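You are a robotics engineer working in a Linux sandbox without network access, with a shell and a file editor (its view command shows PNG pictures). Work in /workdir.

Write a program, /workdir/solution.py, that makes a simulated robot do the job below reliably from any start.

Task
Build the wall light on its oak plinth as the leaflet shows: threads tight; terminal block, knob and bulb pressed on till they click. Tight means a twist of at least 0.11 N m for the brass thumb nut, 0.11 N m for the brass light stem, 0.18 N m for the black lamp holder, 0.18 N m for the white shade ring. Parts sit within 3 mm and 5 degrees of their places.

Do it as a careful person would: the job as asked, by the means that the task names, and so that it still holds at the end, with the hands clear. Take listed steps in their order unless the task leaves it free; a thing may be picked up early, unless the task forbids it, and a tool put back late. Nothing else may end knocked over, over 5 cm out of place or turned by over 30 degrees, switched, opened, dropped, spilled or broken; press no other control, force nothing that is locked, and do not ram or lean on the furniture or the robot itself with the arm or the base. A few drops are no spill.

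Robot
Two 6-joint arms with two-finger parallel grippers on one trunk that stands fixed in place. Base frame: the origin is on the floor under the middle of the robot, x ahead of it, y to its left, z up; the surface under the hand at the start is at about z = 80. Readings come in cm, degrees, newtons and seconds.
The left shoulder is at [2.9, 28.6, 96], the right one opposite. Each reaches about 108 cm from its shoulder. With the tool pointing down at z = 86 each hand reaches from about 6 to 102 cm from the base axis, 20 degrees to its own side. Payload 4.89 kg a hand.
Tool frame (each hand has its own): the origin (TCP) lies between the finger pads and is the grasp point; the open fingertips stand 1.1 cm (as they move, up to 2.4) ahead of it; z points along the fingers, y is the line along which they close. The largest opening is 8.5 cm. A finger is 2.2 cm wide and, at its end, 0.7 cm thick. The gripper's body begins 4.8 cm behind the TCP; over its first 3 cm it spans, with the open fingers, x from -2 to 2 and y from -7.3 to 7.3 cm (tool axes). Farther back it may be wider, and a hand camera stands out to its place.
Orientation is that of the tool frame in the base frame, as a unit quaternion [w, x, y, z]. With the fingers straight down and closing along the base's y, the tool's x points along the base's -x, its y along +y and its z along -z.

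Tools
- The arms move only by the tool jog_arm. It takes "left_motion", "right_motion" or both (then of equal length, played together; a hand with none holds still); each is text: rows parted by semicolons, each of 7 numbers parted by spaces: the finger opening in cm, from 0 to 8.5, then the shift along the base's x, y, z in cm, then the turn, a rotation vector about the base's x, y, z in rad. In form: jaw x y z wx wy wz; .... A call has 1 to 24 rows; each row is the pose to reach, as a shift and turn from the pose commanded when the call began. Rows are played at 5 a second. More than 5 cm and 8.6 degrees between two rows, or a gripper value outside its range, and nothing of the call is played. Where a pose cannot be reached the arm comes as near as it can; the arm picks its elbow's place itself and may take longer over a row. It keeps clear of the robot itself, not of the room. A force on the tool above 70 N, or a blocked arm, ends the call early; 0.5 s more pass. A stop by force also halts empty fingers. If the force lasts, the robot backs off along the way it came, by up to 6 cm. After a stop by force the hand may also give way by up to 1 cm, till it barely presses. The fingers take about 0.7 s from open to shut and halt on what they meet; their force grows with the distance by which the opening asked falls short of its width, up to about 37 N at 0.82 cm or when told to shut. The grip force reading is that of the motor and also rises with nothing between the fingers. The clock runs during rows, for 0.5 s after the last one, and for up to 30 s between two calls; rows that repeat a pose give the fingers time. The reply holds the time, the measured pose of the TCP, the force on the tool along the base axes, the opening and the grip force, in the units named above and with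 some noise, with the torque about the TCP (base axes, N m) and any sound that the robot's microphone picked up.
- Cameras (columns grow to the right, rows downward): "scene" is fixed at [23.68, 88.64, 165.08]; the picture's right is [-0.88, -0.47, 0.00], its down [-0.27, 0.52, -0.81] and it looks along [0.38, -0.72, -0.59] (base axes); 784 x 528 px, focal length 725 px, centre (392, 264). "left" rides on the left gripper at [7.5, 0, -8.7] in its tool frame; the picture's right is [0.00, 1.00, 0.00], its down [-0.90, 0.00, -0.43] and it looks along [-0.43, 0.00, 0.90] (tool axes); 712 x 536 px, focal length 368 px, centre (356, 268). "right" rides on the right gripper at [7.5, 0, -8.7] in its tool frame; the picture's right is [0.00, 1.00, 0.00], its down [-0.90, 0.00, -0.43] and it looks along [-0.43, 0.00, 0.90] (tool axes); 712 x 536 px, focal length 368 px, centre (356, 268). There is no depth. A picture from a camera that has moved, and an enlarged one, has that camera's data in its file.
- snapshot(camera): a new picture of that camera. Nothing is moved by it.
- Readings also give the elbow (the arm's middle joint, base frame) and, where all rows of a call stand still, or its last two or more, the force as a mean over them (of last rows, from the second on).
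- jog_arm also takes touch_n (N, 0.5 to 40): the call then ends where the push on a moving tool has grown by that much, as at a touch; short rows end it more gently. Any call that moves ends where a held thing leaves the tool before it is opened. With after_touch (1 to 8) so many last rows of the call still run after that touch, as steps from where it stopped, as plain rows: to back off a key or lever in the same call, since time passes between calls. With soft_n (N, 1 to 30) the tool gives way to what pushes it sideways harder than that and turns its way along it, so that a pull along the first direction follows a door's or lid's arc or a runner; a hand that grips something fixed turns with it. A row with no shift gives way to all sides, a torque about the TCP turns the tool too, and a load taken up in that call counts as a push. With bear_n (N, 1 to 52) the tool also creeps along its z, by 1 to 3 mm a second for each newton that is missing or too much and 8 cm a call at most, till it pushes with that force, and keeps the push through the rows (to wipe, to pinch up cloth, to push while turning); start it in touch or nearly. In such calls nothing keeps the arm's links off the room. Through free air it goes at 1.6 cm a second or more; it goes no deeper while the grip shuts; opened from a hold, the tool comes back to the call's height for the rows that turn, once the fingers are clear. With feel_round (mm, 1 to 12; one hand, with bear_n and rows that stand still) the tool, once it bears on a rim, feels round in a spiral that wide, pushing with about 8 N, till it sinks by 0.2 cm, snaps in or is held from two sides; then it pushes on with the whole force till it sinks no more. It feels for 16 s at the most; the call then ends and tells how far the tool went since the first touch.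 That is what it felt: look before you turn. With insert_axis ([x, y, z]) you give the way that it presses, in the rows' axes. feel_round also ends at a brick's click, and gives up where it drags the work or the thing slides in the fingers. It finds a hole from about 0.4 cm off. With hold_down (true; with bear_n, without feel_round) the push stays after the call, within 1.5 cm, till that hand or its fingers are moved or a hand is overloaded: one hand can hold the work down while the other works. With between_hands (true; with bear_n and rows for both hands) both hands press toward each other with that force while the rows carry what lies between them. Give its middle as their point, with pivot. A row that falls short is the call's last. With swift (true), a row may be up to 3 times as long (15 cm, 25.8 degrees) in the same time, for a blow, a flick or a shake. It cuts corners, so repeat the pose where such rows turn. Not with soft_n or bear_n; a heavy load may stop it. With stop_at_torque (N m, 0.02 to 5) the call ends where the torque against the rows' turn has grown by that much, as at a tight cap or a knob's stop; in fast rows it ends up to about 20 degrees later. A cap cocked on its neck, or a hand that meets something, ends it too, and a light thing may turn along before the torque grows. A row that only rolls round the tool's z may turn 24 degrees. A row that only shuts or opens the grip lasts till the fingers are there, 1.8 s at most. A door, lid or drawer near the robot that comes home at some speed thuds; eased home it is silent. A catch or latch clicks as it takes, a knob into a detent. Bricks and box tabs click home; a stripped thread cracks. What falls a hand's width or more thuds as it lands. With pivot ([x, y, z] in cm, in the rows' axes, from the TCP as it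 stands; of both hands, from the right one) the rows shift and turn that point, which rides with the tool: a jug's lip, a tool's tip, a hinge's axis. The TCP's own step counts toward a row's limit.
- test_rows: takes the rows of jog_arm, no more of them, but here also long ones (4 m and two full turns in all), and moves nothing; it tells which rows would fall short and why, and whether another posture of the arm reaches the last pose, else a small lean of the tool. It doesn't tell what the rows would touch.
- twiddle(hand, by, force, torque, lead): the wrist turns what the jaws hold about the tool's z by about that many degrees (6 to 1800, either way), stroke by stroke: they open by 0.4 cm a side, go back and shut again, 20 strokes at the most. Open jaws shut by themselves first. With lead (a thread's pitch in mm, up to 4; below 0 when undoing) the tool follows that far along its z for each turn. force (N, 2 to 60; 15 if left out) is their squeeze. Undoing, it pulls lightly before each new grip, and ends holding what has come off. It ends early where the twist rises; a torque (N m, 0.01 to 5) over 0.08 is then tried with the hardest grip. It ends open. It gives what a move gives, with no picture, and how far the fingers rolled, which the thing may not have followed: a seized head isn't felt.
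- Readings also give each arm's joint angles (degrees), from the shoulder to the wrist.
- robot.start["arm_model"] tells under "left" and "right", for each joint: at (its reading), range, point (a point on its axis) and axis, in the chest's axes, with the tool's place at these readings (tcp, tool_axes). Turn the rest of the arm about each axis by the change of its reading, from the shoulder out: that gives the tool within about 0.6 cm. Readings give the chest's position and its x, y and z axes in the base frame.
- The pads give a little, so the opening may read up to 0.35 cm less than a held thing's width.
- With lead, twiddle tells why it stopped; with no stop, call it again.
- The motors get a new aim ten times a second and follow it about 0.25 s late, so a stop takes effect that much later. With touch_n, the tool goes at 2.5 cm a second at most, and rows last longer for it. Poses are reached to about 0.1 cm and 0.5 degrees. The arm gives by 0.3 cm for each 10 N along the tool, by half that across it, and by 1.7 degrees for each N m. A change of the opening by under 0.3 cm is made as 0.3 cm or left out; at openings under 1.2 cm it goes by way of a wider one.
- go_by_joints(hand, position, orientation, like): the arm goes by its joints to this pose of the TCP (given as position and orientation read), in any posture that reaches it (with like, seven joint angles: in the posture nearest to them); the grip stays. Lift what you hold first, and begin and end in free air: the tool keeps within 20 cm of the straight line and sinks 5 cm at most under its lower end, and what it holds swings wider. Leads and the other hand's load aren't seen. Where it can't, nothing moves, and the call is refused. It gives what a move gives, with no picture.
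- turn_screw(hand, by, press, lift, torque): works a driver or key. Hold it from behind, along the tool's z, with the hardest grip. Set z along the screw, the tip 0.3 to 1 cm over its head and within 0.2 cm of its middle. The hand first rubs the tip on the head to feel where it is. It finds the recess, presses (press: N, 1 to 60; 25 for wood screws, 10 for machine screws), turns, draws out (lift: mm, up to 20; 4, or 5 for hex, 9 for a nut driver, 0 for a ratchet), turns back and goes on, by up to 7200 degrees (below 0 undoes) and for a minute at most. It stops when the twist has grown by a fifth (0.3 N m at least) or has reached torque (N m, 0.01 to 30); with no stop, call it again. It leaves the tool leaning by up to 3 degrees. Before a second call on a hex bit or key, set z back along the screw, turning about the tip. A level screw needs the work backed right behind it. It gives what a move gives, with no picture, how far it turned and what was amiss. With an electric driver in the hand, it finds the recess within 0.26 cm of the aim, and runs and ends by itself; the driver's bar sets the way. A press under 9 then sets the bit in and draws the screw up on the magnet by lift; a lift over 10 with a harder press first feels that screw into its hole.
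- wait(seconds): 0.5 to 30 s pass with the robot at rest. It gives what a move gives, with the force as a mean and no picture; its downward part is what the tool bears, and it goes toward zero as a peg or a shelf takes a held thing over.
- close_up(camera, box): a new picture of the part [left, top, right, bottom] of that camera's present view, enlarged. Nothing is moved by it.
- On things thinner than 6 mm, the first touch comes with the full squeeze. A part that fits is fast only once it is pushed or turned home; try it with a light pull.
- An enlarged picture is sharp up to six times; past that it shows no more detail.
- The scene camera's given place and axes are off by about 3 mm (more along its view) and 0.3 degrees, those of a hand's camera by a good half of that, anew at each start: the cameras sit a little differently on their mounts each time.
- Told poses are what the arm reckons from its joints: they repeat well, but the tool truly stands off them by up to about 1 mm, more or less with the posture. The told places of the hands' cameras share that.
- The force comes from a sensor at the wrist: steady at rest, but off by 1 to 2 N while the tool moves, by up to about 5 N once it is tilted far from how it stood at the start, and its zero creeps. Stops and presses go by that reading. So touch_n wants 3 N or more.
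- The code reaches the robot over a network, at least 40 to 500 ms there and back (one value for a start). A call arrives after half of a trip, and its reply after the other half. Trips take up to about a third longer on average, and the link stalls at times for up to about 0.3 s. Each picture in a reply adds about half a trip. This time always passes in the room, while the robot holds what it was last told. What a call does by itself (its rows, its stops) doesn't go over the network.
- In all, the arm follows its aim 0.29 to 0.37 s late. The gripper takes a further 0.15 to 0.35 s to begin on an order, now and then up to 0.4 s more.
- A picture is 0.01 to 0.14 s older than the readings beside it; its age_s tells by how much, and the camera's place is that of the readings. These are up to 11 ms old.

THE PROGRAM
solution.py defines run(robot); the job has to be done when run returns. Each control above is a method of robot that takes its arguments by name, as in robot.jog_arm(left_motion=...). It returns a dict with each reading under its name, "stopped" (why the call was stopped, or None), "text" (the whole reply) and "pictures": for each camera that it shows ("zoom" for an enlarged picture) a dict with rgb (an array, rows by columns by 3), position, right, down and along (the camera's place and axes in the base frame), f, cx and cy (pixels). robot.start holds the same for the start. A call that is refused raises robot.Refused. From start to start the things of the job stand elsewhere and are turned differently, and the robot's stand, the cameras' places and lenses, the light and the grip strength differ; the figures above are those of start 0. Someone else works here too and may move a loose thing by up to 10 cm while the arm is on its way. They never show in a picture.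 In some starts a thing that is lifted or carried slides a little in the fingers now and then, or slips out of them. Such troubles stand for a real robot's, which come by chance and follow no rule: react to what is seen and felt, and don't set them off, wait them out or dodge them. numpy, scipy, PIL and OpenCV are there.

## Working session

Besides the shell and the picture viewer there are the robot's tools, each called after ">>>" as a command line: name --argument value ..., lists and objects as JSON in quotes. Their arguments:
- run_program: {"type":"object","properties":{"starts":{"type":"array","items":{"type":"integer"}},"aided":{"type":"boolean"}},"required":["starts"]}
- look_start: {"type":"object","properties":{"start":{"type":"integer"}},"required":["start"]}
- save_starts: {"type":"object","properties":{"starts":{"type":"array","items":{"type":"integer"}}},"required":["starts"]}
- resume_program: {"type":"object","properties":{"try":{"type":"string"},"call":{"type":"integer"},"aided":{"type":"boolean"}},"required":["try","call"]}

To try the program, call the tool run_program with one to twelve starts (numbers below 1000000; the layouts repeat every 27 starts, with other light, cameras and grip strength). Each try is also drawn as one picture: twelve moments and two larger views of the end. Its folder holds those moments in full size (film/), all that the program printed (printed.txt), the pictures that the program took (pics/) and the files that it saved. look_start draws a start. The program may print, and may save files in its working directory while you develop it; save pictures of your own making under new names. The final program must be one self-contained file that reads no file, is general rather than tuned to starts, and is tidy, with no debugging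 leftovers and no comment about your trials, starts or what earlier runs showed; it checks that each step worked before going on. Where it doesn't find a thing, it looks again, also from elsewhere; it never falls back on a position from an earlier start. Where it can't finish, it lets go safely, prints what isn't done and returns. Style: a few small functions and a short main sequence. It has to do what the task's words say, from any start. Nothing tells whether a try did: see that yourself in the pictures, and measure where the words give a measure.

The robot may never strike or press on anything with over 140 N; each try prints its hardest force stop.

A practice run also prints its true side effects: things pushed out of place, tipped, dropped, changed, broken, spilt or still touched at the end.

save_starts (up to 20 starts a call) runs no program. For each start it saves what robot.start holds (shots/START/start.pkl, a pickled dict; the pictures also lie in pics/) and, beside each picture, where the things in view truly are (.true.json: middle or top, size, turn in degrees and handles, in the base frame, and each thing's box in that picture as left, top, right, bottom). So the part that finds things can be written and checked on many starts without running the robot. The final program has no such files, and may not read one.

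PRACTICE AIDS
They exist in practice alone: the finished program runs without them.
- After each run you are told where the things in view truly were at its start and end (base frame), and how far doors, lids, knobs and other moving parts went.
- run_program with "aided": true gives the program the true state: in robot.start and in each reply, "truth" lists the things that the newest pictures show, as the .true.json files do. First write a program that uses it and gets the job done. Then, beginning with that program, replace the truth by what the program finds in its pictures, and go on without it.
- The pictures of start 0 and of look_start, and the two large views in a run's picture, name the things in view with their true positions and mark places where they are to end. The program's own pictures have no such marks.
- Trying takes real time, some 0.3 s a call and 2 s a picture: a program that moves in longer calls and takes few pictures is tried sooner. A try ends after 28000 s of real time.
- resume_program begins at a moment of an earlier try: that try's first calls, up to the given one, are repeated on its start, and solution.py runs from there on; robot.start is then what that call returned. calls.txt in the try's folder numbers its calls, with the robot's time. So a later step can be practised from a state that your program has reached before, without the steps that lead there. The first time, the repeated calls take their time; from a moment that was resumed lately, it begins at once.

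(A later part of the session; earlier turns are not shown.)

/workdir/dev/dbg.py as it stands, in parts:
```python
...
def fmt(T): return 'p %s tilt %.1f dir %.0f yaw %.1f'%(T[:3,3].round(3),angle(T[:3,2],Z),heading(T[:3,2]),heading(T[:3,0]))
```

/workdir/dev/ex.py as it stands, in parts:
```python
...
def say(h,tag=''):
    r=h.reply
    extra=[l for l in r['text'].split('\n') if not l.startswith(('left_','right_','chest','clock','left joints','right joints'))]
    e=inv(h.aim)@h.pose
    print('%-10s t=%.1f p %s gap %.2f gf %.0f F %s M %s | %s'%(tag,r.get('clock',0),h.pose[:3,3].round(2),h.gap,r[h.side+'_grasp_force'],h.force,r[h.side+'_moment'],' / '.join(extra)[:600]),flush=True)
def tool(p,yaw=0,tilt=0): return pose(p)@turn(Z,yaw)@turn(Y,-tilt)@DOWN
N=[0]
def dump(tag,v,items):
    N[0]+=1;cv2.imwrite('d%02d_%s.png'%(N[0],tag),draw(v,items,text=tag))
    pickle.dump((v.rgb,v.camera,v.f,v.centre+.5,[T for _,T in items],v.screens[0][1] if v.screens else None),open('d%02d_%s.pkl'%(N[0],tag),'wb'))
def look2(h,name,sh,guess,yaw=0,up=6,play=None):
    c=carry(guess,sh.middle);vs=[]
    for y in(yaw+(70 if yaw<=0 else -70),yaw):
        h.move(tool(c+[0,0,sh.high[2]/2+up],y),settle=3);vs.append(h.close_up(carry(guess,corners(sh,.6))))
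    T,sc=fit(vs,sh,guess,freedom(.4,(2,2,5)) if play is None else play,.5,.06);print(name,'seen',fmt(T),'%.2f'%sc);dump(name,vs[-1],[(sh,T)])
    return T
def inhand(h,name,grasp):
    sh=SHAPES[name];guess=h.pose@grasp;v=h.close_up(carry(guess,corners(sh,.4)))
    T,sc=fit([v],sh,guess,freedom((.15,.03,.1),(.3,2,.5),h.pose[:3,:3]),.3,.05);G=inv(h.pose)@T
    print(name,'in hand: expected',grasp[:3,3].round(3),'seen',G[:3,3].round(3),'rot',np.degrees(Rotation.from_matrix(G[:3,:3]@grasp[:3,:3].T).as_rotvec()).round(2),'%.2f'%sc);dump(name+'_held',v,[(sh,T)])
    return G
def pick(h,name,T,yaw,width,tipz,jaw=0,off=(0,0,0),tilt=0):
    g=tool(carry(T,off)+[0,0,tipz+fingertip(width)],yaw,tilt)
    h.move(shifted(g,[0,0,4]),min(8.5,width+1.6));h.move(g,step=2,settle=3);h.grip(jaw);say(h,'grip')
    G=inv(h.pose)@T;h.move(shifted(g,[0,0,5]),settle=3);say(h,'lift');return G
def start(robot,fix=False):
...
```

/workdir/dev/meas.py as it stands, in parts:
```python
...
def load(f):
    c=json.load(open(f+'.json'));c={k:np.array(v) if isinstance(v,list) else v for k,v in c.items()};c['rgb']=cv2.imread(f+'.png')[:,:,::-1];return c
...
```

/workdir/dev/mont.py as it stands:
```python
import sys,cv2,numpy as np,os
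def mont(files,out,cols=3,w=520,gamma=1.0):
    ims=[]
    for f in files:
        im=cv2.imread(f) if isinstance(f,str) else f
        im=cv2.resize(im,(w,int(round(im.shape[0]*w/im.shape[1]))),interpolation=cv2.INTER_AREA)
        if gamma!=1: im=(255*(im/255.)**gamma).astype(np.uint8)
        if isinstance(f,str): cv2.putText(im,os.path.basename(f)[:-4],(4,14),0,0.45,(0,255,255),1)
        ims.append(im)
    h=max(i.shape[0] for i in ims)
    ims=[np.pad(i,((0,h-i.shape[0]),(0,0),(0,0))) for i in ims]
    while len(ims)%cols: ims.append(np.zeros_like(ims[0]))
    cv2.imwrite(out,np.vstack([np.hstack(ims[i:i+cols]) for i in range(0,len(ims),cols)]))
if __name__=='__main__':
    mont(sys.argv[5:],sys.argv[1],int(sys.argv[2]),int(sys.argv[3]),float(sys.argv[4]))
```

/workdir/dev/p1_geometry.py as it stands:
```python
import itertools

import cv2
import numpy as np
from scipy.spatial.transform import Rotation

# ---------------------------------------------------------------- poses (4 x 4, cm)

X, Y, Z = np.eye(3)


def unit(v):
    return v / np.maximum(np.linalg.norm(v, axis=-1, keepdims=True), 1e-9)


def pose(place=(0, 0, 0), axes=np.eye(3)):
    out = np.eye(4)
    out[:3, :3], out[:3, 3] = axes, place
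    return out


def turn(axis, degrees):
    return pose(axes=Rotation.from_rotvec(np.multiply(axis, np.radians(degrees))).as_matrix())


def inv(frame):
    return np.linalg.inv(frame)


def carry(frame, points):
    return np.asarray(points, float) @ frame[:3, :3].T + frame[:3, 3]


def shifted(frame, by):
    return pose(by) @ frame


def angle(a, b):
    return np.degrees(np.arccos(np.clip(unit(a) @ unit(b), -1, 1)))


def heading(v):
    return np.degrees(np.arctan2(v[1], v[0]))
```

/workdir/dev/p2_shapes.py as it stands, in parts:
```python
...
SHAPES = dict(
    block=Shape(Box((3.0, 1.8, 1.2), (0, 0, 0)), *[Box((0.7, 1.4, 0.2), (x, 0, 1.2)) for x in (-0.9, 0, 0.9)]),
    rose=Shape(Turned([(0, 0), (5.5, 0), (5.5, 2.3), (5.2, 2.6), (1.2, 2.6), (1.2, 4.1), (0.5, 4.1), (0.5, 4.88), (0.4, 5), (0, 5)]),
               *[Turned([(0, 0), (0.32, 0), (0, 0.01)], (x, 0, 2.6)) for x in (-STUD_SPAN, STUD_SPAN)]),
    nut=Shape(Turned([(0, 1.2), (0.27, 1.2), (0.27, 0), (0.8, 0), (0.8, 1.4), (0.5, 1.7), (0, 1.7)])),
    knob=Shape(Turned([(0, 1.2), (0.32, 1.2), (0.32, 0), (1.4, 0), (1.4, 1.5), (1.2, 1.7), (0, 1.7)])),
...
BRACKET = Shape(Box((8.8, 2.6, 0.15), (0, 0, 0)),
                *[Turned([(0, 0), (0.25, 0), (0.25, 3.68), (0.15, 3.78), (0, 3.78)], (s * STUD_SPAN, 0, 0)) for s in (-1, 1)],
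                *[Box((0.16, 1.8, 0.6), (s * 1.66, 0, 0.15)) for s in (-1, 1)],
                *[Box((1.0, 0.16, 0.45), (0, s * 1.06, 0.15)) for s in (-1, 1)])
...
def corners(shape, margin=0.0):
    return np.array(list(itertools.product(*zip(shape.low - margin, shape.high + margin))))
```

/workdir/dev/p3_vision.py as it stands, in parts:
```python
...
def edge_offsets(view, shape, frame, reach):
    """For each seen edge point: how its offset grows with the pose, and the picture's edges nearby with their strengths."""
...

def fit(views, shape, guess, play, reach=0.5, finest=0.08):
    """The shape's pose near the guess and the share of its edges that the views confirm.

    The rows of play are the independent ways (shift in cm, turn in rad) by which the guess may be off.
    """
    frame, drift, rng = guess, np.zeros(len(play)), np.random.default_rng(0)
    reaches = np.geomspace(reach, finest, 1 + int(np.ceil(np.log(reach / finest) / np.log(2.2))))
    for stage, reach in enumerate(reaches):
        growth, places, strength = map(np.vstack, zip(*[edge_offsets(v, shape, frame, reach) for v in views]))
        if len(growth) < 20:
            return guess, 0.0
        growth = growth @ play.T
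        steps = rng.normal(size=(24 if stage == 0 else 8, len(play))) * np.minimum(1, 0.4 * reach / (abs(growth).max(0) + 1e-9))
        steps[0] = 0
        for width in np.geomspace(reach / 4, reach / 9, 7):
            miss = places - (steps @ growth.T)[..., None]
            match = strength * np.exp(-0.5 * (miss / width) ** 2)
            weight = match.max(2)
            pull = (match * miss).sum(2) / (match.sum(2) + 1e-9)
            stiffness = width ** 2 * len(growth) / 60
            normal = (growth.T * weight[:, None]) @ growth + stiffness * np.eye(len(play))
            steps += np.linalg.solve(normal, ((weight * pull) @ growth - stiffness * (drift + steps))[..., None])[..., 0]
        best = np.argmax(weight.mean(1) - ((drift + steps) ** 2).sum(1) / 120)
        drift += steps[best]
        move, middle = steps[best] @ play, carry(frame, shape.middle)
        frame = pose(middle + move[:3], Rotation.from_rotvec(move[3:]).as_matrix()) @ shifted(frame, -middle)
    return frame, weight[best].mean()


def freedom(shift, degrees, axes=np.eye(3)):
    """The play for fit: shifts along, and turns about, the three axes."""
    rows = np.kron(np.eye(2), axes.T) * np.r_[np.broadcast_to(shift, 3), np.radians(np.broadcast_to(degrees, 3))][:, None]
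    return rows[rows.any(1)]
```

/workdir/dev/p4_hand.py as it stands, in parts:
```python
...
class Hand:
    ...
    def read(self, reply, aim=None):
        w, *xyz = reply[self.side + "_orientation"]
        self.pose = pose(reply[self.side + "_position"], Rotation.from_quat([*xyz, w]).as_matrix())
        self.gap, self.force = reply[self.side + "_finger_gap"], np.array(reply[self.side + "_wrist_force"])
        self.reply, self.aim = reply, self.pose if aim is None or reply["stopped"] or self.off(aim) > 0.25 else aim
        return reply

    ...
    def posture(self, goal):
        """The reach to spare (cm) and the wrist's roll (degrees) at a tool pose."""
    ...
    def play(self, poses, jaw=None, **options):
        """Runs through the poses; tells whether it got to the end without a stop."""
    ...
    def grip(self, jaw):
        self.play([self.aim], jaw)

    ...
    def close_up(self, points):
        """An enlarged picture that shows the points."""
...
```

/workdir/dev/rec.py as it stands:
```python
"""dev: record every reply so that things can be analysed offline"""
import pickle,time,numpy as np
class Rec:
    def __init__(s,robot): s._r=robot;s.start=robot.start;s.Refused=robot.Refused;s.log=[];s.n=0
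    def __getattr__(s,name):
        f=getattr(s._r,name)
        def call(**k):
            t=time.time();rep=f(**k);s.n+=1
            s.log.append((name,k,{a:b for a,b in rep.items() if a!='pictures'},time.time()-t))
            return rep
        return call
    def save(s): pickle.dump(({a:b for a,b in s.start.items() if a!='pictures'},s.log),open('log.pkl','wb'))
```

View /tmp/a.png

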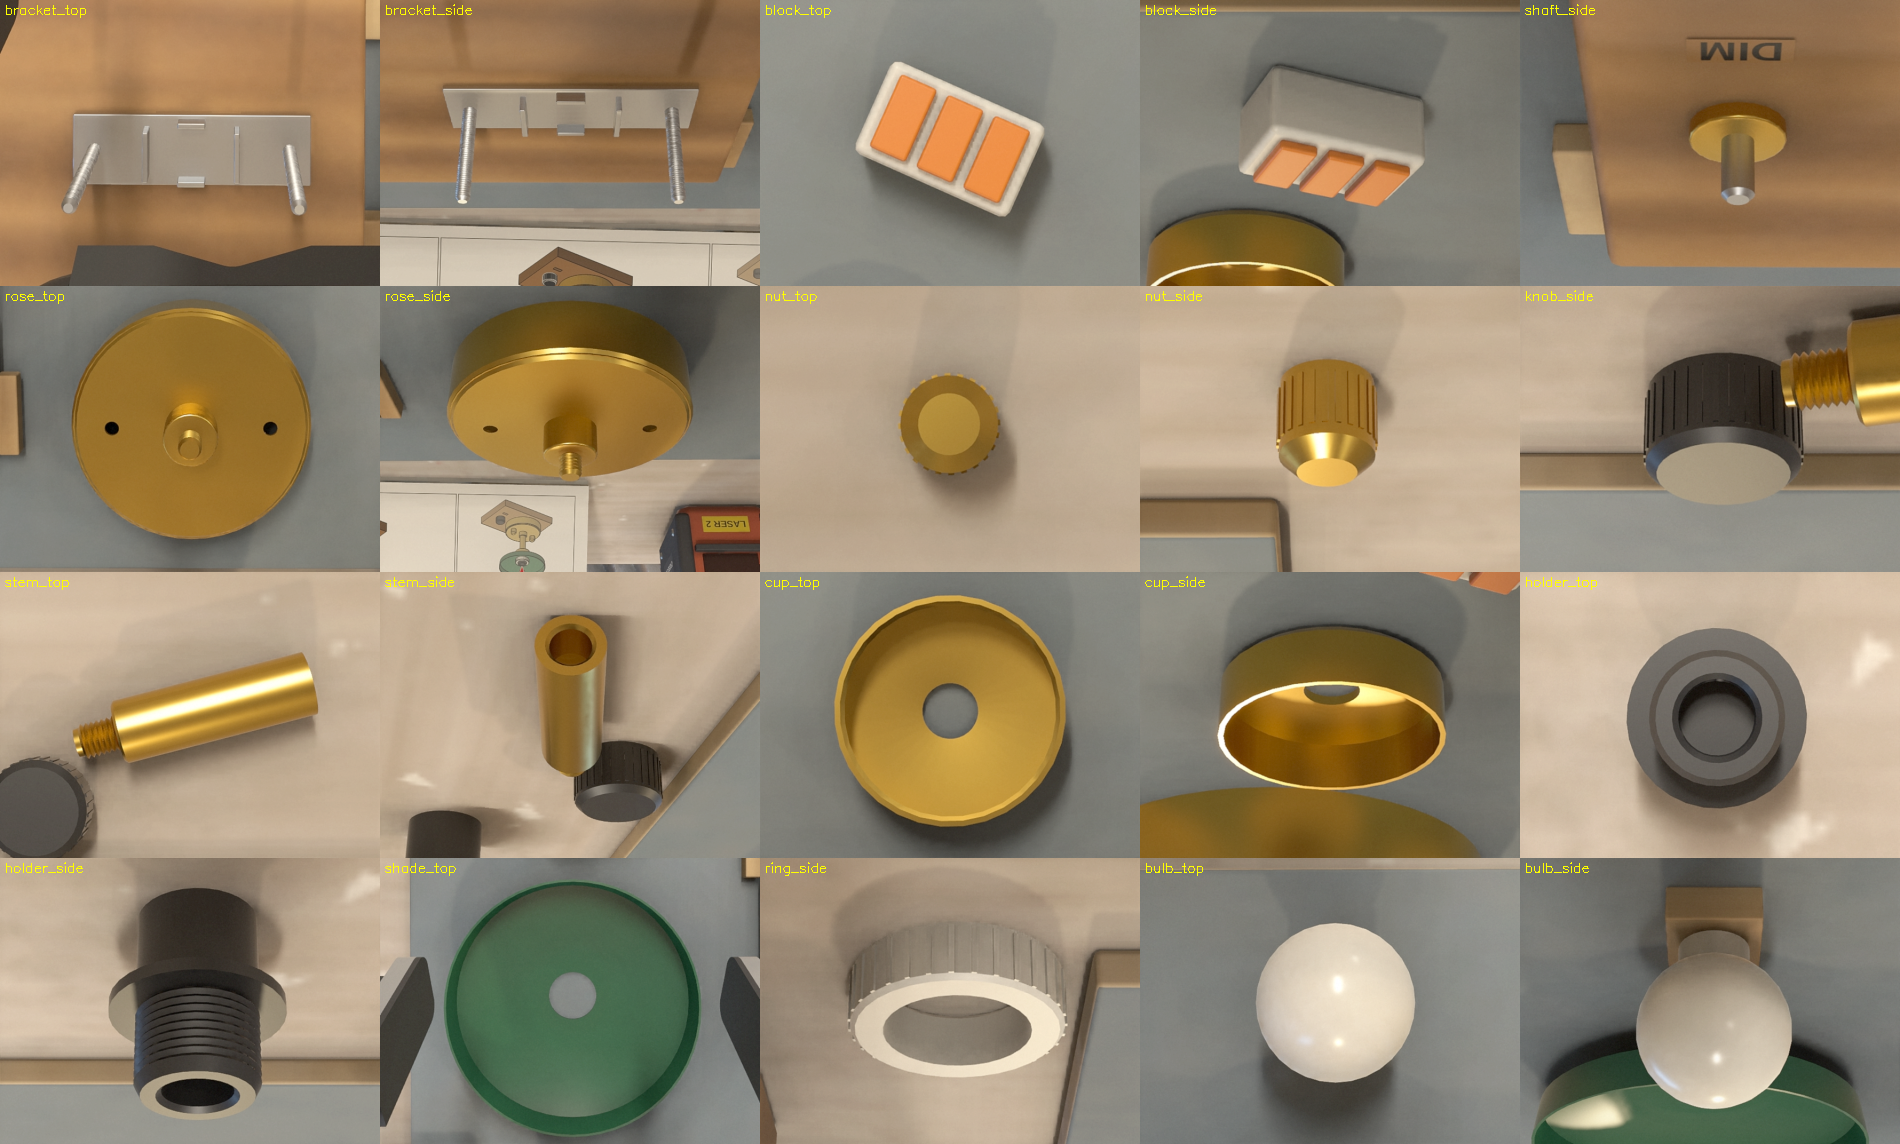

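View /tmp/b.png

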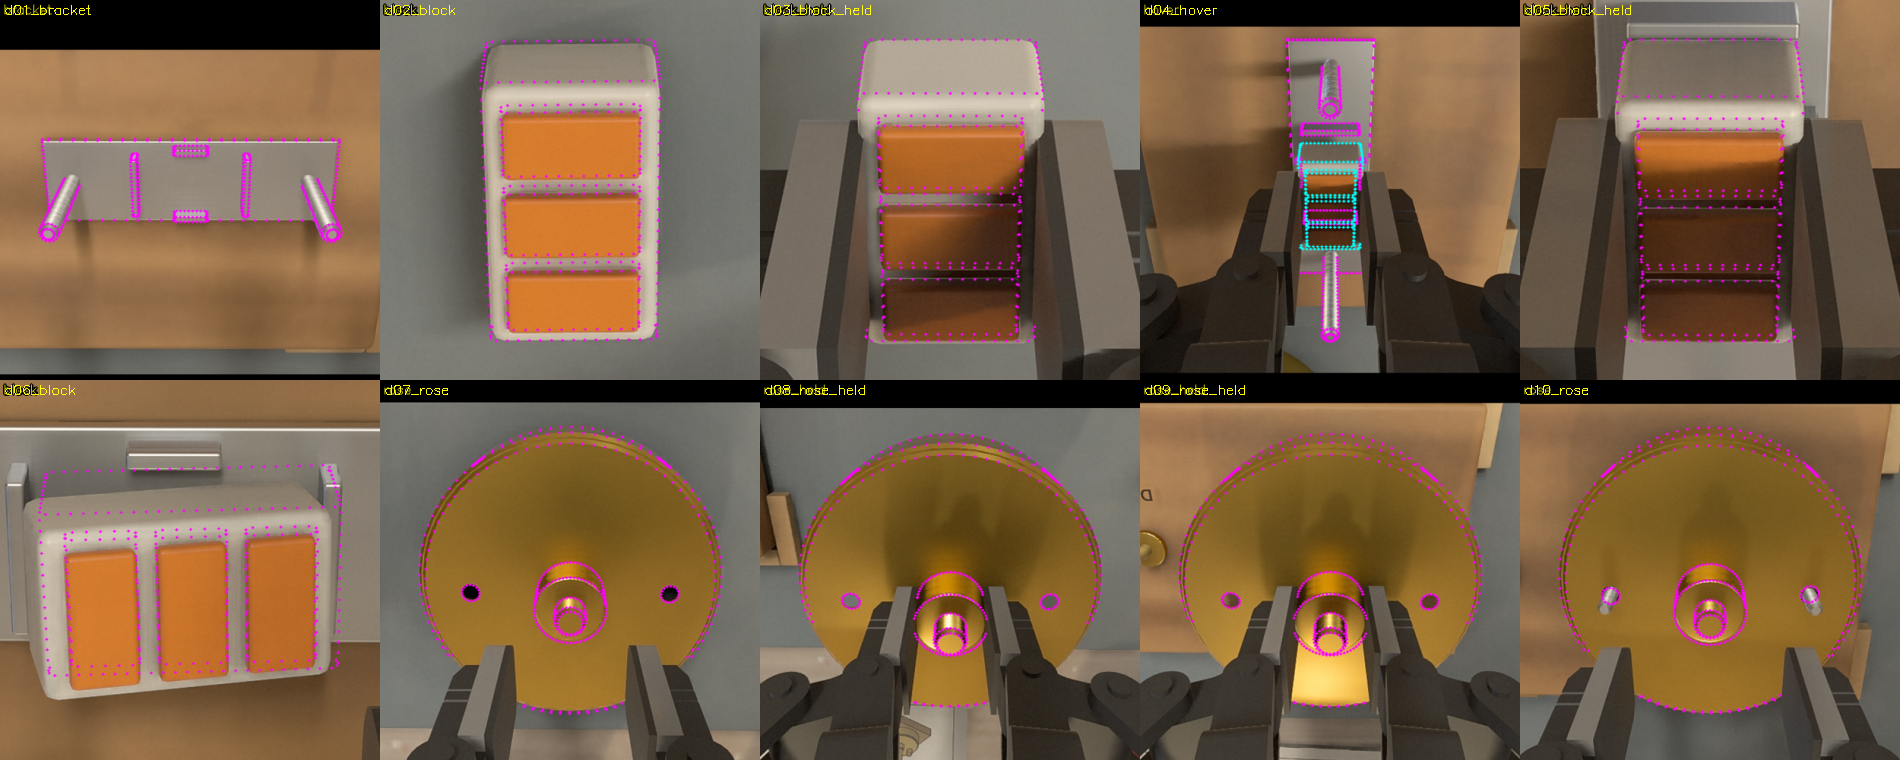

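```bash
cd /workdir/dev; python3 - <<'E'
s=open('p3_vision.py').read()
a=s.index('def fit(');b=s.index('def freedom')
s=s[:a]+'''def fit(views, shape, guess, play, reach=0.5, finest=0.08, wobble=0.02):
    """The shape's pose near the guess and the share of its edges that the views confirm.

    The rows of play are the independent ways (shift in cm, turn in rad) by which the guess may be off;
    wobble is how far each camera may stand from its told place.
    """
    count, rng = len(play), np.random.default_rng(0)
    frame, drift = guess, np.zeros(count + 3 * len(views))
    reaches = np.geomspace(reach, finest, 1 + int(np.ceil(np.log(reach / finest) / np.log(2.2))))
    for stage, reach in enumerate(reaches):
        found = [edge_offsets(v, shape, shifted(frame, wobble * d), reach) for v, d in zip(views, drift[count:].reshape(-1, 3))]
        growth, places, strength = map(np.vstack, zip(*found))
        if len(growth) < 20:
            return guess, 0.0
        growth = np.hstack([growth @ play.T, wobble * block_diag(*[f[0][:, :3] for f in found])])
        steps = rng.normal(size=(24 if stage == 0 else 8, len(drift))) * np.minimum(1, 0.4 * reach / (abs(growth).max(0) + 1e-9))
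        steps[0], steps[:, count:] = 0, 0
        for width in np.geomspace(reach / 3.5, reach / 6, 6):
            miss = places - (steps @ growth.T)[..., None]
            match = strength * np.exp(-0.5 * (miss / width) ** 2)
            weight = match.max(2)
            pull = (match * miss).sum(2) / (match.sum(2) + 1e-9)
            stiffness = width ** 2 * len(growth) / 60
            normal = (growth.T * weight[:, None]) @ growth + stiffness * np.eye(len(drift))
            steps += np.linalg.solve(normal, ((weight * pull) @ growth - stiffness * (drift + steps))[..., None])[..., 0]
        best = np.argmax(weight.mean(1) - ((drift + steps) ** 2).sum(1) / 120)
        drift += steps[best]
        move, middle = steps[best, :count] @ play, carry(frame, shape.middle)
        frame = pose(middle + move[:3], Rotation.from_rotvec(move[3:]).as_matrix()) @ shifted(frame, -middle)
    return frame, weight[best].mean()


'''+s[b:]
open('p3_vision.py','w').write(s)
s=open('p1_geometry.py').read()
s=s.replace("from scipy.spatial","from scipy.linalg import block_diag\nfrom scipy.spatial")
open('p1_geometry.py','w').write(s)
s=open('ex.py').read()
a=s.index('def look2');b=s.index('def inhand')
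s=s[:a]+'''def look2(h,name,sh,guess,yaw=0,up=5,play=None,tilt=0):
    c=carry(guess,sh.middle);vs=[];top=carry(guess,corners(sh))[:,2].max()
    g=tool([c[0],c[1],top+up],yaw,tilt)
    for p in(g@pose([0,5,0]),g):
        h.move(p,settle=3);vs.append(h.close_up(carry(guess,corners(sh,.6))))
    T,sc=fit(vs,sh,guess,freedom(.4,(0,0,5)) if play is None else play,.5,.1);print(name,'seen',fmt(T),'%.2f'%sc);dump(name,vs[-1],[(sh,T)])
    pickle.dump([(v.rgb,v.camera,v.f,v.centre+.5,v.screens[0][1],h.gap) for v in vs]+[T],open('s%02d_%s.pkl'%(N[0],name),'wb'))
    return T
'''+s[b:]
s=s.replace("G=inv(h.pose)@T;h.move(shifted(g,[0,0,5])","G=inv(h.pose)@T;G[1,3]=0;h.move(shifted(g,[0,0,5])")
open('ex.py','w').write(s)
E
cat > /workdir/solution.py <<'E'
import sys;sys.path.insert(0,'/workdir/dev')
from ex import *
def tw(h,**k):
    h.read(h.robot.twiddle(hand=h.side,**k));h.jaw=h.gap;say(h,'twiddle')
def run(robot):
    robot=Rec(robot);L,R=start(robot)
    R.move(tool([50,-40,105]))
    B=look2(L,'bracket',BRACKET,pose([81,-2.5,83.1])@turn(Z,90),90,5)
    T=look2(L,'block',SHAPES['block'],pose([69.9,16.9,80.9])@turn(Z,66),66)
    G=pick(L,'block',T,heading(T[:3,0]),1.8,0.6);inhand(L,'block',G)
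    goal=B@pose([0,0,.15])@inv(G)
    L.move(shifted(L.aim,[0,0,4]));L.move(shifted(goal,[0,0,5]));L.move(shifted(goal,[0,0,1]),settle=3);say(L,'hover')
    print('goal',goal[:3,3])
    L.move(shifted(goal,[0,0,-.2]),step=.15,settle=0,touch_n=4);say(L,'touch')
    for f in(6,12,18,25,32):
        L.play([L.aim]*6,bear_n=f);say(L,'bear %d'%f)
    L.grip(3);say(L,'open');L.move(shifted(L.aim,[0,0,6]))
    look2(L,'block',SHAPES['block'],B@pose([0,0,.15]),90,7)
    T=look2(L,'rose',SHAPES['rose'],pose([86.5,13.5,80.9])@turn(Z,90),0,4)
    G=pick(L,'rose',T,0,2.4,2.75)
    goal=B@inv(G)
    L.move(shifted(L.aim,[0,0,3]));L.move(shifted(goal,[0,0,5]));L.move(shifted(goal,[0,0,2]),settle=3);say(L,'hover');print('goal',goal[:3,3])
    L.move(shifted(goal,[0,0,-.3]),step=.2,settle=0,touch_n=4);say(L,'touch')
    L.play([L.aim]*6,bear_n=8);say(L,'bear 8')
    L.grip(4);say(L,'open');L.move(shifted(L.aim,[0,0,6]))
    for p,s in(([62.8,27,80],1),([83.5,24.3,80.9],-1)):
        T=look2(L,'nut',SHAPES['nut'],pose(p),0,5,freedom(.4,0))
        G=pick(L,'nut',T,0,1.6,0.75);inhand(L,'nut',G)
        goal=B@pose([s*3.6,0,2.6])@turn(Z,-90)@inv(G)
        L.move(shifted(L.aim,[0,0,6]));L.move(shifted(goal,[0,0,5]));L.move(shifted(goal,[0,0,2]),settle=3);say(L,'hover');print('goal',goal[:3,3])
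        L.move(shifted(goal,[0,0,-.2]),step=.15,settle=0,touch_n=3);say(L,'touch')
        L.play([L.aim]*6,bear_n=4);say(L,'bear 4')
        if s==1:
            for k in range(3): tw(L,by=360,lead=0.8,torque=0.15)
            look2(L,'nut',SHAPES['nut'],B@pose([s*3.6,0,2.6]),0,6,freedom(.4,0))
            break
    robot.save()
E
```

```text
(no output)
```

>>> run_program --starts '[1]'

```text
start 1: the program ran to its end; ended at 177 s after 67 calls; force stops 0; side effects: none; picture: runs/009_start1/film.png
truly, at the start (base frame, cm): brass cover rose middle [86.5, 13.5, 83.4], turned -90.0 degrees; brass gallery cup middle [76.3, 15.0, 81.5], turned 18.0 degrees; green enamel shade middle [84.8, -25.7, 82.4], turned 77.0 degrees; lever terminal block middle [69.9, 16.9, 81.6], turned 66.0 degrees; brass thumb nut middle [83.5, 24.3, 81.7], turned 66.0 degrees; brass thumb nut middle [62.8, 27.0, 80.8], turned 47.0 degrees; black dimmer knob middle [64.8, -4.4, 80.8], turned 84.0 degrees; brass light stem middle [62.1, -0.1, 80.9], turned 14.0 degrees; black lamp holder middle [59.9, -11.2, 82.2], turned -144.0 degrees; white shade ring middle [68.2, -38.6, 80.6], turned -19.0 degrees; opal globe bulb middle [71.5, -25.2, 84.1], turned -90.0 degrees; drill driver chuck middle [88.7, 36.0, 100.7], turned to -0.0 degrees (shut 0.0, open 360.0)
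truly, at the end (base frame, cm): brass cover rose middle [80.9, 1.0, 86.2], turned -89.0 degrees; brass gallery cup middle [76.3, 15.0, 81.5], turned 18.0 degrees; green enamel shade middle [84.8, -25.7, 82.4], turned 77.0 degrees; lever terminal block middle [81.0, 1.2, 84.6], turned 90.0 degrees; brass thumb nut middle [83.5, 24.3, 81.7], turned 66.0 degrees; brass thumb nut middle [80.9, 4.6, 87.6], turned 42.0 degrees; black dimmer knob middle [64.8, -4.4, 80.8], turned 84.0 degrees; brass light stem middle [62.1, -0.1, 80.9], turned 14.0 degrees; black lamp holder middle [59.9, -11.2, 82.2], turned -144.0 degrees; white shade ring middle [68.2, -38.6, 80.6], turned -19.0 degrees; opal globe bulb middle [71.5, -25.2, 84.1], turned -90.0 degrees; oak light plinth middle [81.0, -1.3, 84.4], turned -90.0 degrees; wall light kit board middle [81.0, -5.0, 81.0], turned -90.0 degrees; wall light leaflet middle [108.0, -6.7, 93.3], turned -93.0 degrees; oak moulding middle [72.0, -49.0, 84.0], turned -90.0 degrees; drill driver chuck middle [88.7, 36.0, 100.7], turned to -0.0 degrees (shut 0.0, open 360.0)
truly, parts that move: drill driver chuck turns from 0 (shut) to 360 (open) degrees: -0 at the start, -0 to -0 on the way, -0 at the end; smoke detector test button slides from 0 (shut) to 4 (open) mm: -0 at the start, -0 to -0 on the way, -0 at the end; glue gun trigger slides from 0 (shut) to 12 (open) mm: -0 at the start, -0 to -0 on the way, -0 at the end; drill driver battery release button slides from 0 (shut) to 4 (open) mm: -0 at the start, -0 to -0 on the way, -0 at the end; drill driver trigger slides from 0 (shut) to 8 (open) mm: -0 at the start, -0 to -0 on the way, -0 at the end
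6.28] gap 1.80 gf 39 F [-3.7  1.9 24.8] M [0.11, 0.19, -0.01] | 
bear 32    t=34.5 p [80.99 -2.42 86.28] gap 1.80 gf 39 F [-5.1  2.5 32.1] M [0.16, 0.21, -0.05] | 
open       t=36.5 p [81.09 -2.38 86.16] gap 3.00 gf 0 F [-0.6  0.3  0.1] M [-0.04, -0.09, 0.0] | 
block seen p [80.976 -2.464 83.292] tilt 0.0 dir 0 yaw 89.9 0.60
rose seen p [86.547 13.48  80.755] tilt 0.0 dir 0 yaw 90.1 0.55
grip       t=52.1 p [86.56 13.49 85.95] gap 2.40 gf 39 F [-0.1 -0.2  0.3] M [-0.06, 0.0, 0.0] | 
lift       t=53.7 p [86.53 13.52 90.89] gap 2.40 gf 39 F [-0.2  0.1 -1.5] M [-0.01, -0.02, -0.01] | 
hover      t=58.2 p [80.94 -2.43 90.2 ] gap 2.40 gf 38 F [ 0.2 -0.2 -1. ] M [0.03, 0.03, 0.0] | 
goal [80.97314656 -2.45318422 88.17940013]
touch      t=61.4 p [81.02 -2.45 88.14] gap 2.40 gf 39 F [0.3 0.6 0.3] M [-0.05, 0.02, 0.02] | stopped in row 12 (left hand): the force on the tool changed by as much as was asked; the commanded pose now lies on the row's line, as far along as the tool got
bear 8     t=63.3 p [81.02 -2.45 88.14] gap 2.40 gf 39 F [-0.2  0.3  5.2] M [0.04, 0.14, 0.02] | 
open       t=65.0 p [81.02 -2.45 88.14] gap 4.00 gf 0 F [-0.1 -0.3  0.2] M [0.06, 0.0, 0.01] | 
nut seen p [62.859 26.935 79.901] tilt 0.0 dir 0 yaw 0.0 0.83
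grip       t=75.7 p [62.89 26.87 83.14] gap 1.56 gf 39 F [ 0.5 -0.5  0.9] M [0.07, 0.1, 0.0] | 
lift       t=77.3 p [62.88 26.87 88.11] gap 1.56 gf 39 F [-0.3 -0.6 -0.3] M [0.09, -0.05, -0.02] | 
nut in hand: expected [0.037 0.    3.239] seen [ 0.048 -0.009  3.201] rot [ 0.46 -0.19  0.  ] 0.77
hover      t=83.0 p [81.03  1.13 90.84] gap 1.56 gf 39 F [-0.1 -0.3  0.2] M [0.04, -0.01, 0.01] | 
goal [80.98603033  1.15091742 88.82420064]
touch      t=85.8 p [81.05  1.1  89.77] gap 1.56 gf 38 F [ 0.3 -0.7 -0.3] M [0.03, -0.02, -0.01] | stopped in row 10 (left hand): the force on the tool changed by as much as was asked; the commanded pose now lies on the row's line, as far along as the tool got
bear 4     t=87.6 p [81.06  1.12 89.27] gap 1.56 gf 38 F [ 1.8 -0.3  3.6] M [0.2, 0.02, 0.0] | 
twiddle    t=115.7 p [80.96  1.13 89.2 ] gap 2.48 gf 0 F [-0.1 -0.4 -0.2] M [0.07, -0.01, -0.01] | fingers rolled: 360.0 / strokes: 4
twiddle    t=144.7 p [80.97  1.08 89.12] gap 2.48 gf 0 F [-0.2 -0.2  0.3] M [0.03, -0.03, -0.01] | fingers rolled: 360.0 / strokes: 4
twiddle    t=173.5 p [80.97  1.12 89.02] gap 2.44 gf 0 F [ 0.  -0.5  0.5] M [0.06, 0.01, -0.01] | fingers rolled: 360.0 / strokes: 4
nut seen p [81.29   1.103 86.023] tilt 0.0 dir 0 yaw 90.1 0.30
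```

```bash
cd /workdir/runs/009_start1; head -20 printed.txt; tail -12 calls.txt; python3 ../../dev/mont.py /tmp/b.png 4 380 1 d0*.png; python3 -c "
import pickle
s,l=pickle.load(open('log.pkl','rb'))
for n,k,r,t in l:
    if n=='twiddle': print(t,r['text'][-300:],[k for k in r if not k.startswith(('left','right'))])
print(sum(x[3] for x in l))"
```

```text
cal 0.8341848248649256 [ 7.330e+00  7.000e-03 -8.624e+00]
cal 0.8481090294874899 [ 7.445 -0.112 -8.719]
bracket seen p [80.96  -2.443 82.985] tilt 0.0 dir 0 yaw 90.1 0.56
block seen p [69.893 16.97  80.884] tilt 0.0 dir 0 yaw 66.4 0.63
grip       t=16.4 p [69.9 17.  83.9] gap 1.80 gf 38 F [-0.3  0.   0.2] M [0.01, -0.04, 0.01] | 
lift       t=18.0 p [69.85 16.99 88.89] gap 1.80 gf 39 F [0.5 0.1 0. ] M [0.0, 0.07, 0.0] | 
block in hand: expected [0.04  0.    3.016] seen [-0.02  -0.008  3.113] rot [ 0.01 -0.94  0.23] 0.43
hover      t=22.9 p [80.9  -2.43 87.14] gap 1.80 gf 39 F [-0.2  0.4 -0.1] M [-0.05, -0.02, 0.0] | 
goal [80.95334518 -2.4127374  86.15136838]
touch      t=25.3 p [80.97 -2.42 86.39] gap 1.80 gf 39 F [-0.2 -0.2  0.7] M [0.03, -0.06, 0.01] | stopped in row 9 (left hand): the force on the tool changed by as much as was asked; the commanded pose now lies on the row's line, as far along as the tool got
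bear 6     t=27.1 p [80.98 -2.43 86.38] gap 1.80 gf 39 F [-0.7  0.2  5.3] M [0.03, -0.04, 0.0] | 
bear 12    t=29.0 p [81.   -2.44 86.36] gap 1.80 gf 39 F [-2.2  1.1 12.5] M [0.02, -0.01, 0.0] | 
bear 18    t=30.8 p [80.97 -2.41 86.28] gap 1.80 gf 39 F [-2.7  1.2 17.8] M [0.1, 0.11, 0.0] | heard: snap
bear 25    t=32.6 p [80.98 -2.41 86.28] gap 1.80 gf 39 F [-3.7  1.9 24.8] M [0.11, 0.19, -0.01] | 
bear 32    t=34.5 p [80.99 -2.42 86.28] gap 1.80 gf 39 F [-5.1  2.5 32.1] M [0.16, 0.21, -0.05] | 
open       t=36.5 p [81.09 -2.38 86.16] gap 3.00 gf 0 F [-0.6  0.3  0.1] M [-0.04, -0.09, 0.0] | 
block seen p [80.976 -2.464 83.292] tilt 0.0 dir 0 yaw 89.9 0.60
rose seen p [86.547 13.48  80.755] tilt 0.0 dir 0 yaw 90.1 0.55
grip       t=52.1 p [86.56 13.49 85.95] gap 2.40 gf 39 F [-0.1 -0.2  0.3] M [-0.06, 0.0, 0.0] | 
lift       t=53.7 p [86.53 13.52 90.89] gap 2.40 gf 39 F [-0.2  0.1 -1.5] M [-0.01, -0.02, -0.01] | 
56 78.9 s jog_arm
57 81.6 s jog_arm
58 83.0 s jog_arm
59 85.8 s jog_arm
60 87.6 s jog_arm
61 115.7 s twiddle
62 144.7 s twiddle
63 173.5 s twiddle
64 175.1 s jog_arm
65 175.1 s close_up
66 176.8 s jog_arm
67 176.9 s close_up
62.67417049407959  [0.02, -0.06, 0.0]
right_finger_gap: 8.52
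right_grasp_force: 0.0
right_joint angles: [-15.1, -8.6, 0.0, 111.6, 103.1, 90.0, -15.1]
right_elbow: [0.1, -39.69, 137.99]
chest position: [-0.01, 0.01, 95.99]
chest axes: [[1.0, 0.0, 0.0], [0.0, 1.0, 0.0], [0.0, 0.0, 1.0]]
fingers rolled: 360.0
strokes: 4 ['stopped', 'text', 'clock', 'chest position', 'chest axes', 'fingers rolled', 'strokes']
53.947184324264526 [0.04, -0.04, 0.01]
right_finger_gap: 8.52
right_grasp_force: 0.0
right_joint angles: [-15.1, -8.6, 0.0, 111.6, 103.1, 90.0, -15.1]
right_elbow: [0.1, -39.69, 137.99]
chest position: [-0.01, 0.01, 95.99]
chest axes: [[1.0, 0.0, 0.0], [0.0, 1.0, 0.0], [0.0, 0.0, 1.0]]
fingers rolled: 360.0
strokes: 4 ['stopped', 'text', 'clock', 'chest position', 'chest axes', 'fingers rolled', 'strokes']
51.35522723197937  [0.02, -0.06, 0.0]
right_finger_gap: 8.52
right_grasp_force: 0.0
right_joint angles: [-15.1, -8.6, 0.0, 111.6, 103.1, 90.0, -15.1]
right_elbow: [0.1, -39.69, 137.99]
chest position: [-0.01, 0.01, 95.99]
chest axes: [[1.0, 0.0, 0.0], [0.0, 1.0, 0.0], [0.0, 0.0, 1.0]]
fingers rolled: 360.0
strokes: 4 ['stopped', 'text', 'clock', 'chest position', 'chest axes', 'fingers rolled', 'strokes']
314.46955037117004
```

View /tmp/b.png

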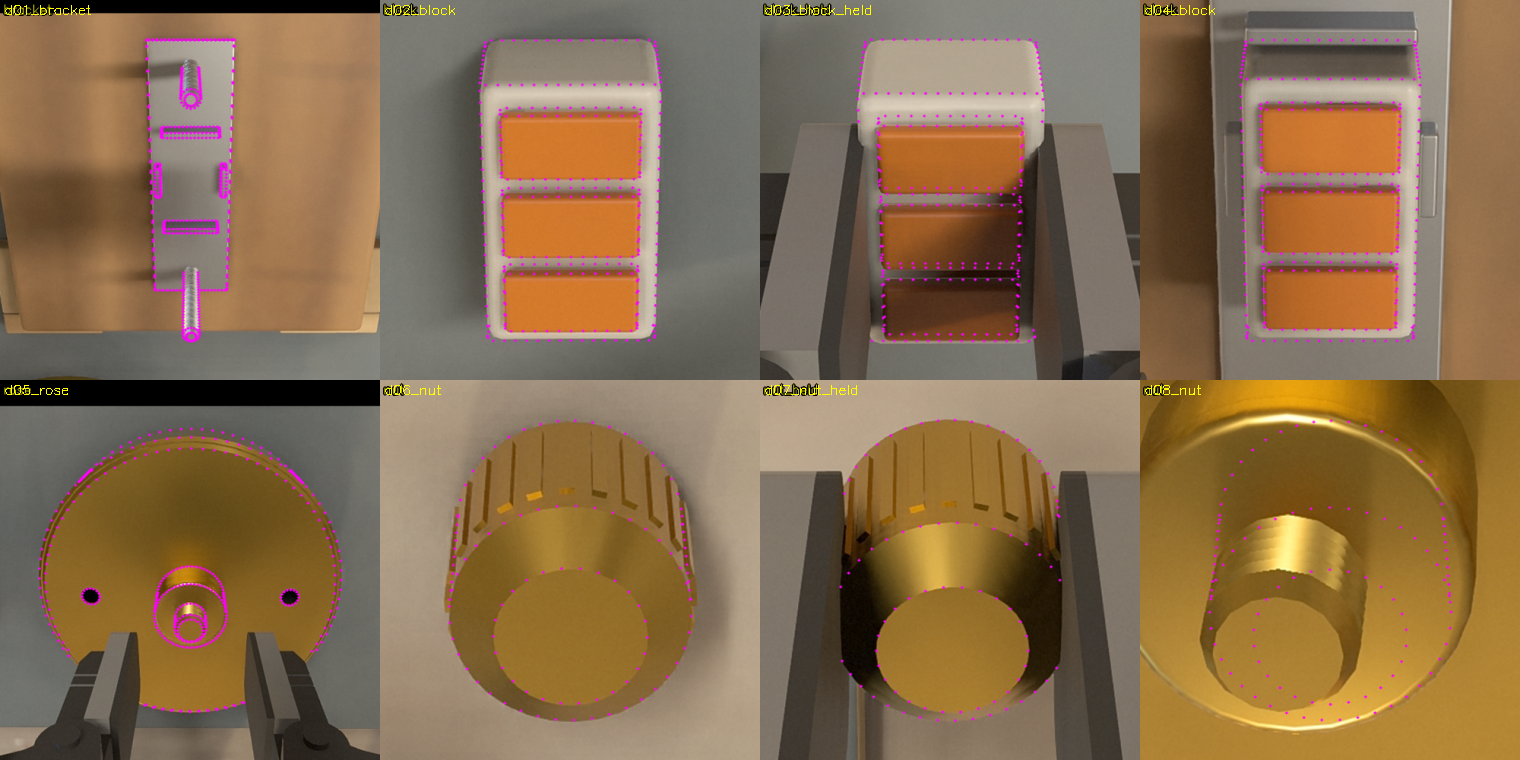

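```bash
cd /workdir; cp runs/009_start1/mount1.pkl dev/
cat >> dev/ex.py <<'E'
def rolled(h,to,step=24):
    r=h.posture(h.aim)[1];n=max(1,int(np.ceil(abs(to-r)/step*1.02)))
    return [h.aim@turn(Z,(to-r)*k/n) for k in range(1,n+1)]
def tw(h,**k):
    h.read(h.robot.twiddle(hand=h.side,**k));h.jaw=h.gap;say(h,'twiddle')
def peek(h,name,guess,play=None):
    sh=SHAPES[name];v=h.close_up(carry(guess,corners(sh,.5)))
    T,sc=fit([v],sh,guess,freedom((.05,.05,.3),0) if play is None else play,.4,.1);print(name,'peek',fmt(T),'%.2f'%sc);dump(name+'_peek',v,[(sh,T)]);return T
E
cat > /workdir/solution.py <<'E'
import sys;sys.path.insert(0,'/workdir/dev')
from ex import *
def run(robot):
    robot=Rec(robot);L,R=start(robot,True);L.jaw=0
    guess=pose([80.97,1.15,86.1])
    for k in range(5):
        t=time.time()
        ok=L.play(rolled(L,160),bear_n=3,stop_at_torque=0.06);say(L,'stroke');print('roll',L.posture(L.pose)[1],'real',time.time()-t)
        if not ok: break
        L.grip(2.4);say(L,'open')
        L.play(rolled(L,-160));say(L,'back')
        guess=peek(L,'nut',guess)
        L.grip(0);say(L,'shut');print('real',time.time()-t)
    if not ok:
        L.play([L.aim]*3);say(L,'still')
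        for q in(0.05,0.05):
            L.play(rolled(L,L.posture(L.aim)[1]+40,2),stop_at_torque=q);say(L,'slow');print('roll',L.posture(L.pose)[1])
            L.play([L.aim]*3);say(L,'still')
    L.grip(2.4);peek(L,'nut',guess);L.move(shifted(L.aim,[0,0,5]))
    robot.save()
E
```

```text
(no output)
```

>>> resume_program --try "009_start1" --call 60

```text
start 1: the program ran to its end; ended at 142 s after 28 calls; force stops 0; side effects: none; picture: runs/010_start1/film.png
truly, at the start (base frame, cm): brass cover rose middle [86.5, 13.5, 83.4], turned -90.0 degrees; brass gallery cup middle [76.3, 15.0, 81.5], turned 18.0 degrees; green enamel shade middle [84.8, -25.7, 82.4], turned 77.0 degrees; lever terminal block middle [69.9, 16.9, 81.6], turned 66.0 degrees; brass thumb nut middle [83.5, 24.3, 81.7], turned 66.0 degrees; brass thumb nut middle [62.8, 27.0, 80.8], turned 47.0 degrees; black dimmer knob middle [64.8, -4.4, 80.8], turned 84.0 degrees; brass light stem middle [62.1, -0.1, 80.9], turned 14.0 degrees; black lamp holder middle [59.9, -11.2, 82.2], turned -144.0 degrees; white shade ring middle [68.2, -38.6, 80.6], turned -19.0 degrees; opal globe bulb middle [71.5, -25.2, 84.1], turned -90.0 degrees; drill driver chuck middle [88.7, 36.0, 100.7], turned to -0.0 degrees (shut 0.0, open 360.0)
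truly, at the end (base frame, cm): brass cover rose middle [81.2, -2.6, 85.6], turned -90.0 degrees; brass gallery cup middle [76.3, 15.0, 81.5], turned 18.0 degrees; green enamel shade middle [84.8, -25.7, 82.4], turned 77.0 degrees; lever terminal block middle [81.1, -2.5, 84.0], turned 90.0 degrees; brass thumb nut middle [83.5, 24.3, 81.7], turned 66.0 degrees; brass thumb nut middle [81.1, 1.1, 86.7], turned 25.0 degrees; black dimmer knob middle [64.8, -4.4, 80.8], turned 84.0 degrees; brass light stem middle [62.1, -0.1, 80.9], turned 14.0 degrees; black lamp holder middle [59.9, -11.2, 82.2], turned -144.0 degrees; white shade ring middle [68.2, -38.6, 80.6], turned -19.0 degrees; opal globe bulb middle [71.5, -25.2, 84.1], turned -90.0 degrees; oak light plinth middle [81.1, -5.0, 83.9], turned -90.0 degrees; wall light kit board middle [81.0, -5.0, 81.0], turned -90.0 degrees; wall light leaflet middle [108.0, -6.7, 93.3], turned -93.0 degrees; oak moulding middle [72.0, -49.0, 84.0], turned -90.0 degrees; drill driver chuck middle [88.7, 36.0, 100.7], turned to -0.0 degrees (shut 0.0, open 360.0)
truly, parts that move: drill driver chuck turns from 0 (shut) to 360 (open) degrees: -0 at the start, -0 to -0 on the way, -0 at the end; smoke detector test button slides from 0 (shut) to 4 (open) mm: -0 at the start, -0 to -0 on the way, -0 at the end; glue gun trigger slides from 0 (shut) to 12 (open) mm: -0 at the start, -0 to -0 on the way, -0 at the end; drill driver battery release button slides from 0 (shut) to 4 (open) mm: -0 at the start, -0 to -0 on the way, -0 at the end; drill driver trigger slides from 0 (shut) to 8 (open) mm: -0 at the start, -0 to -0 on the way, -0 at the end
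12 89.24] gap 2.48 gf 0 F [ 0.3 -0.7  0.1] M [0.1, 0.04, -0.01] | 
back       t=95.3 p [81.02  1.12 89.13] gap 2.48 gf 0 F [0.2 0.  0. ] M [0.01, 0.03, 0.0] | 
nut peek p [80.969  1.157 86.038] tilt 0.0 dir 0 yaw 0.0 0.84
shut       t=96.7 p [81.02  1.11 89.14] gap 1.60 gf 39 F [ 0.  -0.1 -0.3] M [0.01, 0.02, 0.0] | 
real 19.894609689712524
stroke     t=101.0 p [81.01  1.12 89.08] gap 1.60 gf 38 F [0.3 0.2 3.5] M [0.0, 0.04, 0.01] | 
roll 160.69387979527275 real 14.178889989852905
open       t=102.2 p [81.    1.11 88.98] gap 2.40 gf 0 F [ 0.1 -0.6  0.4] M [0.09, 0.02, 0.01] | 
back       t=105.7 p [81.01  1.09 88.98] gap 2.40 gf 0 F [ 0.2 -0.9 -0.1] M [0.14, 0.04, 0.0] | 
nut peek p [80.964  1.136 85.956] tilt 0.0 dir 0 yaw 0.0 0.86
shut       t=107.1 p [81.02  1.1  88.99] gap 1.60 gf 39 F [-0.2 -0.9  0.1] M [0.03, 0.06, -0.01] | 
real 25.150043964385986
stroke     t=112.3 p [81.02  1.13 88.91] gap 1.60 gf 39 F [ 0.4 -0.5  2.7] M [0.12, 0.06, 0.02] | 
roll 160.29583111353006 real 18.341366052627563
open       t=113.6 p [81.    1.13 88.79] gap 2.40 gf 0 F [ 0.3 -0.2 -0.4] M [0.02, 0.05, 0.0] | 
back       t=117.0 p [81.02  1.12 88.81] gap 2.40 gf 0 F [-0.1 -0.3 -0.1] M [0.05, 0.0, 0.0] | 
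nut peek p [80.973  1.149 85.91 ] tilt 0.0 dir 0 yaw 0.0 0.86
shut       t=118.6 p [81.   1.1 88.8] gap 1.60 gf 38 F [0.  0.  0.1] M [0.01, -0.03, -0.02] | 
real 29.92486000061035
stroke     t=123.4 p [81.01  1.12 88.69] gap 1.60 gf 39 F [0.5 0.  3.1] M [0.01, 0.06, 0.01] | 
roll 160.4018266035448 real 15.585967302322388
open       t=124.6 p [81.    1.11 88.56] gap 2.40 gf 0 F [ 0.2 -0.4  0.1] M [0.06, 0.03, 0.01] | 
back       t=128.2 p [81.02  1.1  88.58] gap 2.40 gf 0 F [-0.2 -0.2 -0.1] M [0.03, -0.01, 0.01] | 
nut peek p [80.973  1.138 85.807] tilt 0.0 dir 0 yaw 0.0 0.84
shut       t=129.6 p [81.01  1.09 88.59] gap 1.60 gf 39 F [-0.3 -0.4  0.4] M [0.0, 0.01, 0.01] | 
real 29.548378467559814
stroke     t=133.4 p [81.03  1.11 88.51] gap 1.60 gf 38 F [ 0.8 -0.4  2.9] M [0.04, 0.02, 0.01] | 
roll 159.6811883403546 real 11.795084714889526
open       t=134.7 p [81.05  1.13 88.46] gap 2.40 gf 0 F [-0.1 -0.1  0.3] M [0.02, -0.01, 0.0] | 
back       t=138.2 p [81.04  1.15 88.43] gap 2.40 gf 0 F [0.1 0.  0.2] M [-0.01, 0.02, -0.01] | 
nut peek p [81.015  1.136 85.782] tilt 0.0 dir 0 yaw 0.0 0.83
shut       t=139.6 p [81.02  1.12 88.44] gap 1.56 gf 39 F [ 0.2 -0.1  0.1] M [-0.06, 0.13, -0.03] | 
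real 21.54308247566223
nut peek p [81.019  1.137 85.788] tilt 0.0 dir 0 yaw 0.0 0.87
```

```bash
cd /workdir/runs/010_start1; cat printed.txt | cut -c1-200 | head -14; cat calls.txt | tail -32 | head -8; python3 ../../dev/mont.py /tmp/b.png 6 300 1 d0*.png
```

```text
stroke     t=90.1 p [80.88  1.12 89.23] gap 1.56 gf 38 F [-3.8 -0.4  2.2] M [0.07, 0.01, 0.01] | 
roll 160.44657924740494 real 8.231353521347046
open       t=91.7 p [80.88  1.12 89.24] gap 2.48 gf 0 F [ 0.3 -0.7  0.1] M [0.1, 0.04, -0.01] | 
back       t=95.3 p [81.02  1.12 89.13] gap 2.48 gf 0 F [0.2 0.  0. ] M [0.01, 0.03, 0.0] | 
nut peek p [80.969  1.157 86.038] tilt 0.0 dir 0 yaw 0.0 0.84
shut       t=96.7 p [81.02  1.11 89.14] gap 1.60 gf 39 F [ 0.  -0.1 -0.3] M [0.01, 0.02, 0.0] | 
real 19.894609689712524
stroke     t=101.0 p [81.01  1.12 89.08] gap 1.60 gf 38 F [0.3 0.2 3.5] M [0.0, 0.04, 0.01] | 
roll 160.69387979527275 real 14.178889989852905
open       t=102.2 p [81.    1.11 88.98] gap 2.40 gf 0 F [ 0.1 -0.6  0.4] M [0.09, 0.02, 0.01] | 
back       t=105.7 p [81.01  1.09 88.98] gap 2.40 gf 0 F [ 0.2 -0.9 -0.1] M [0.14, 0.04, 0.0] | 
nut peek p [80.964  1.136 85.956] tilt 0.0 dir 0 yaw 0.0 0.86
shut       t=107.1 p [81.02  1.1  88.99] gap 1.60 gf 39 F [-0.2 -0.9  0.1] M [0.03, 0.06, -0.01] | 
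real 25.150043964385986
57 81.6 s jog_arm
58 83.0 s jog_arm
59 85.8 s jog_arm
60 87.6 s jog_arm
61 90.1 s jog_arm
62 91.7 s jog_arm
63 95.3 s jog_arm
64 95.3 s close_up
```

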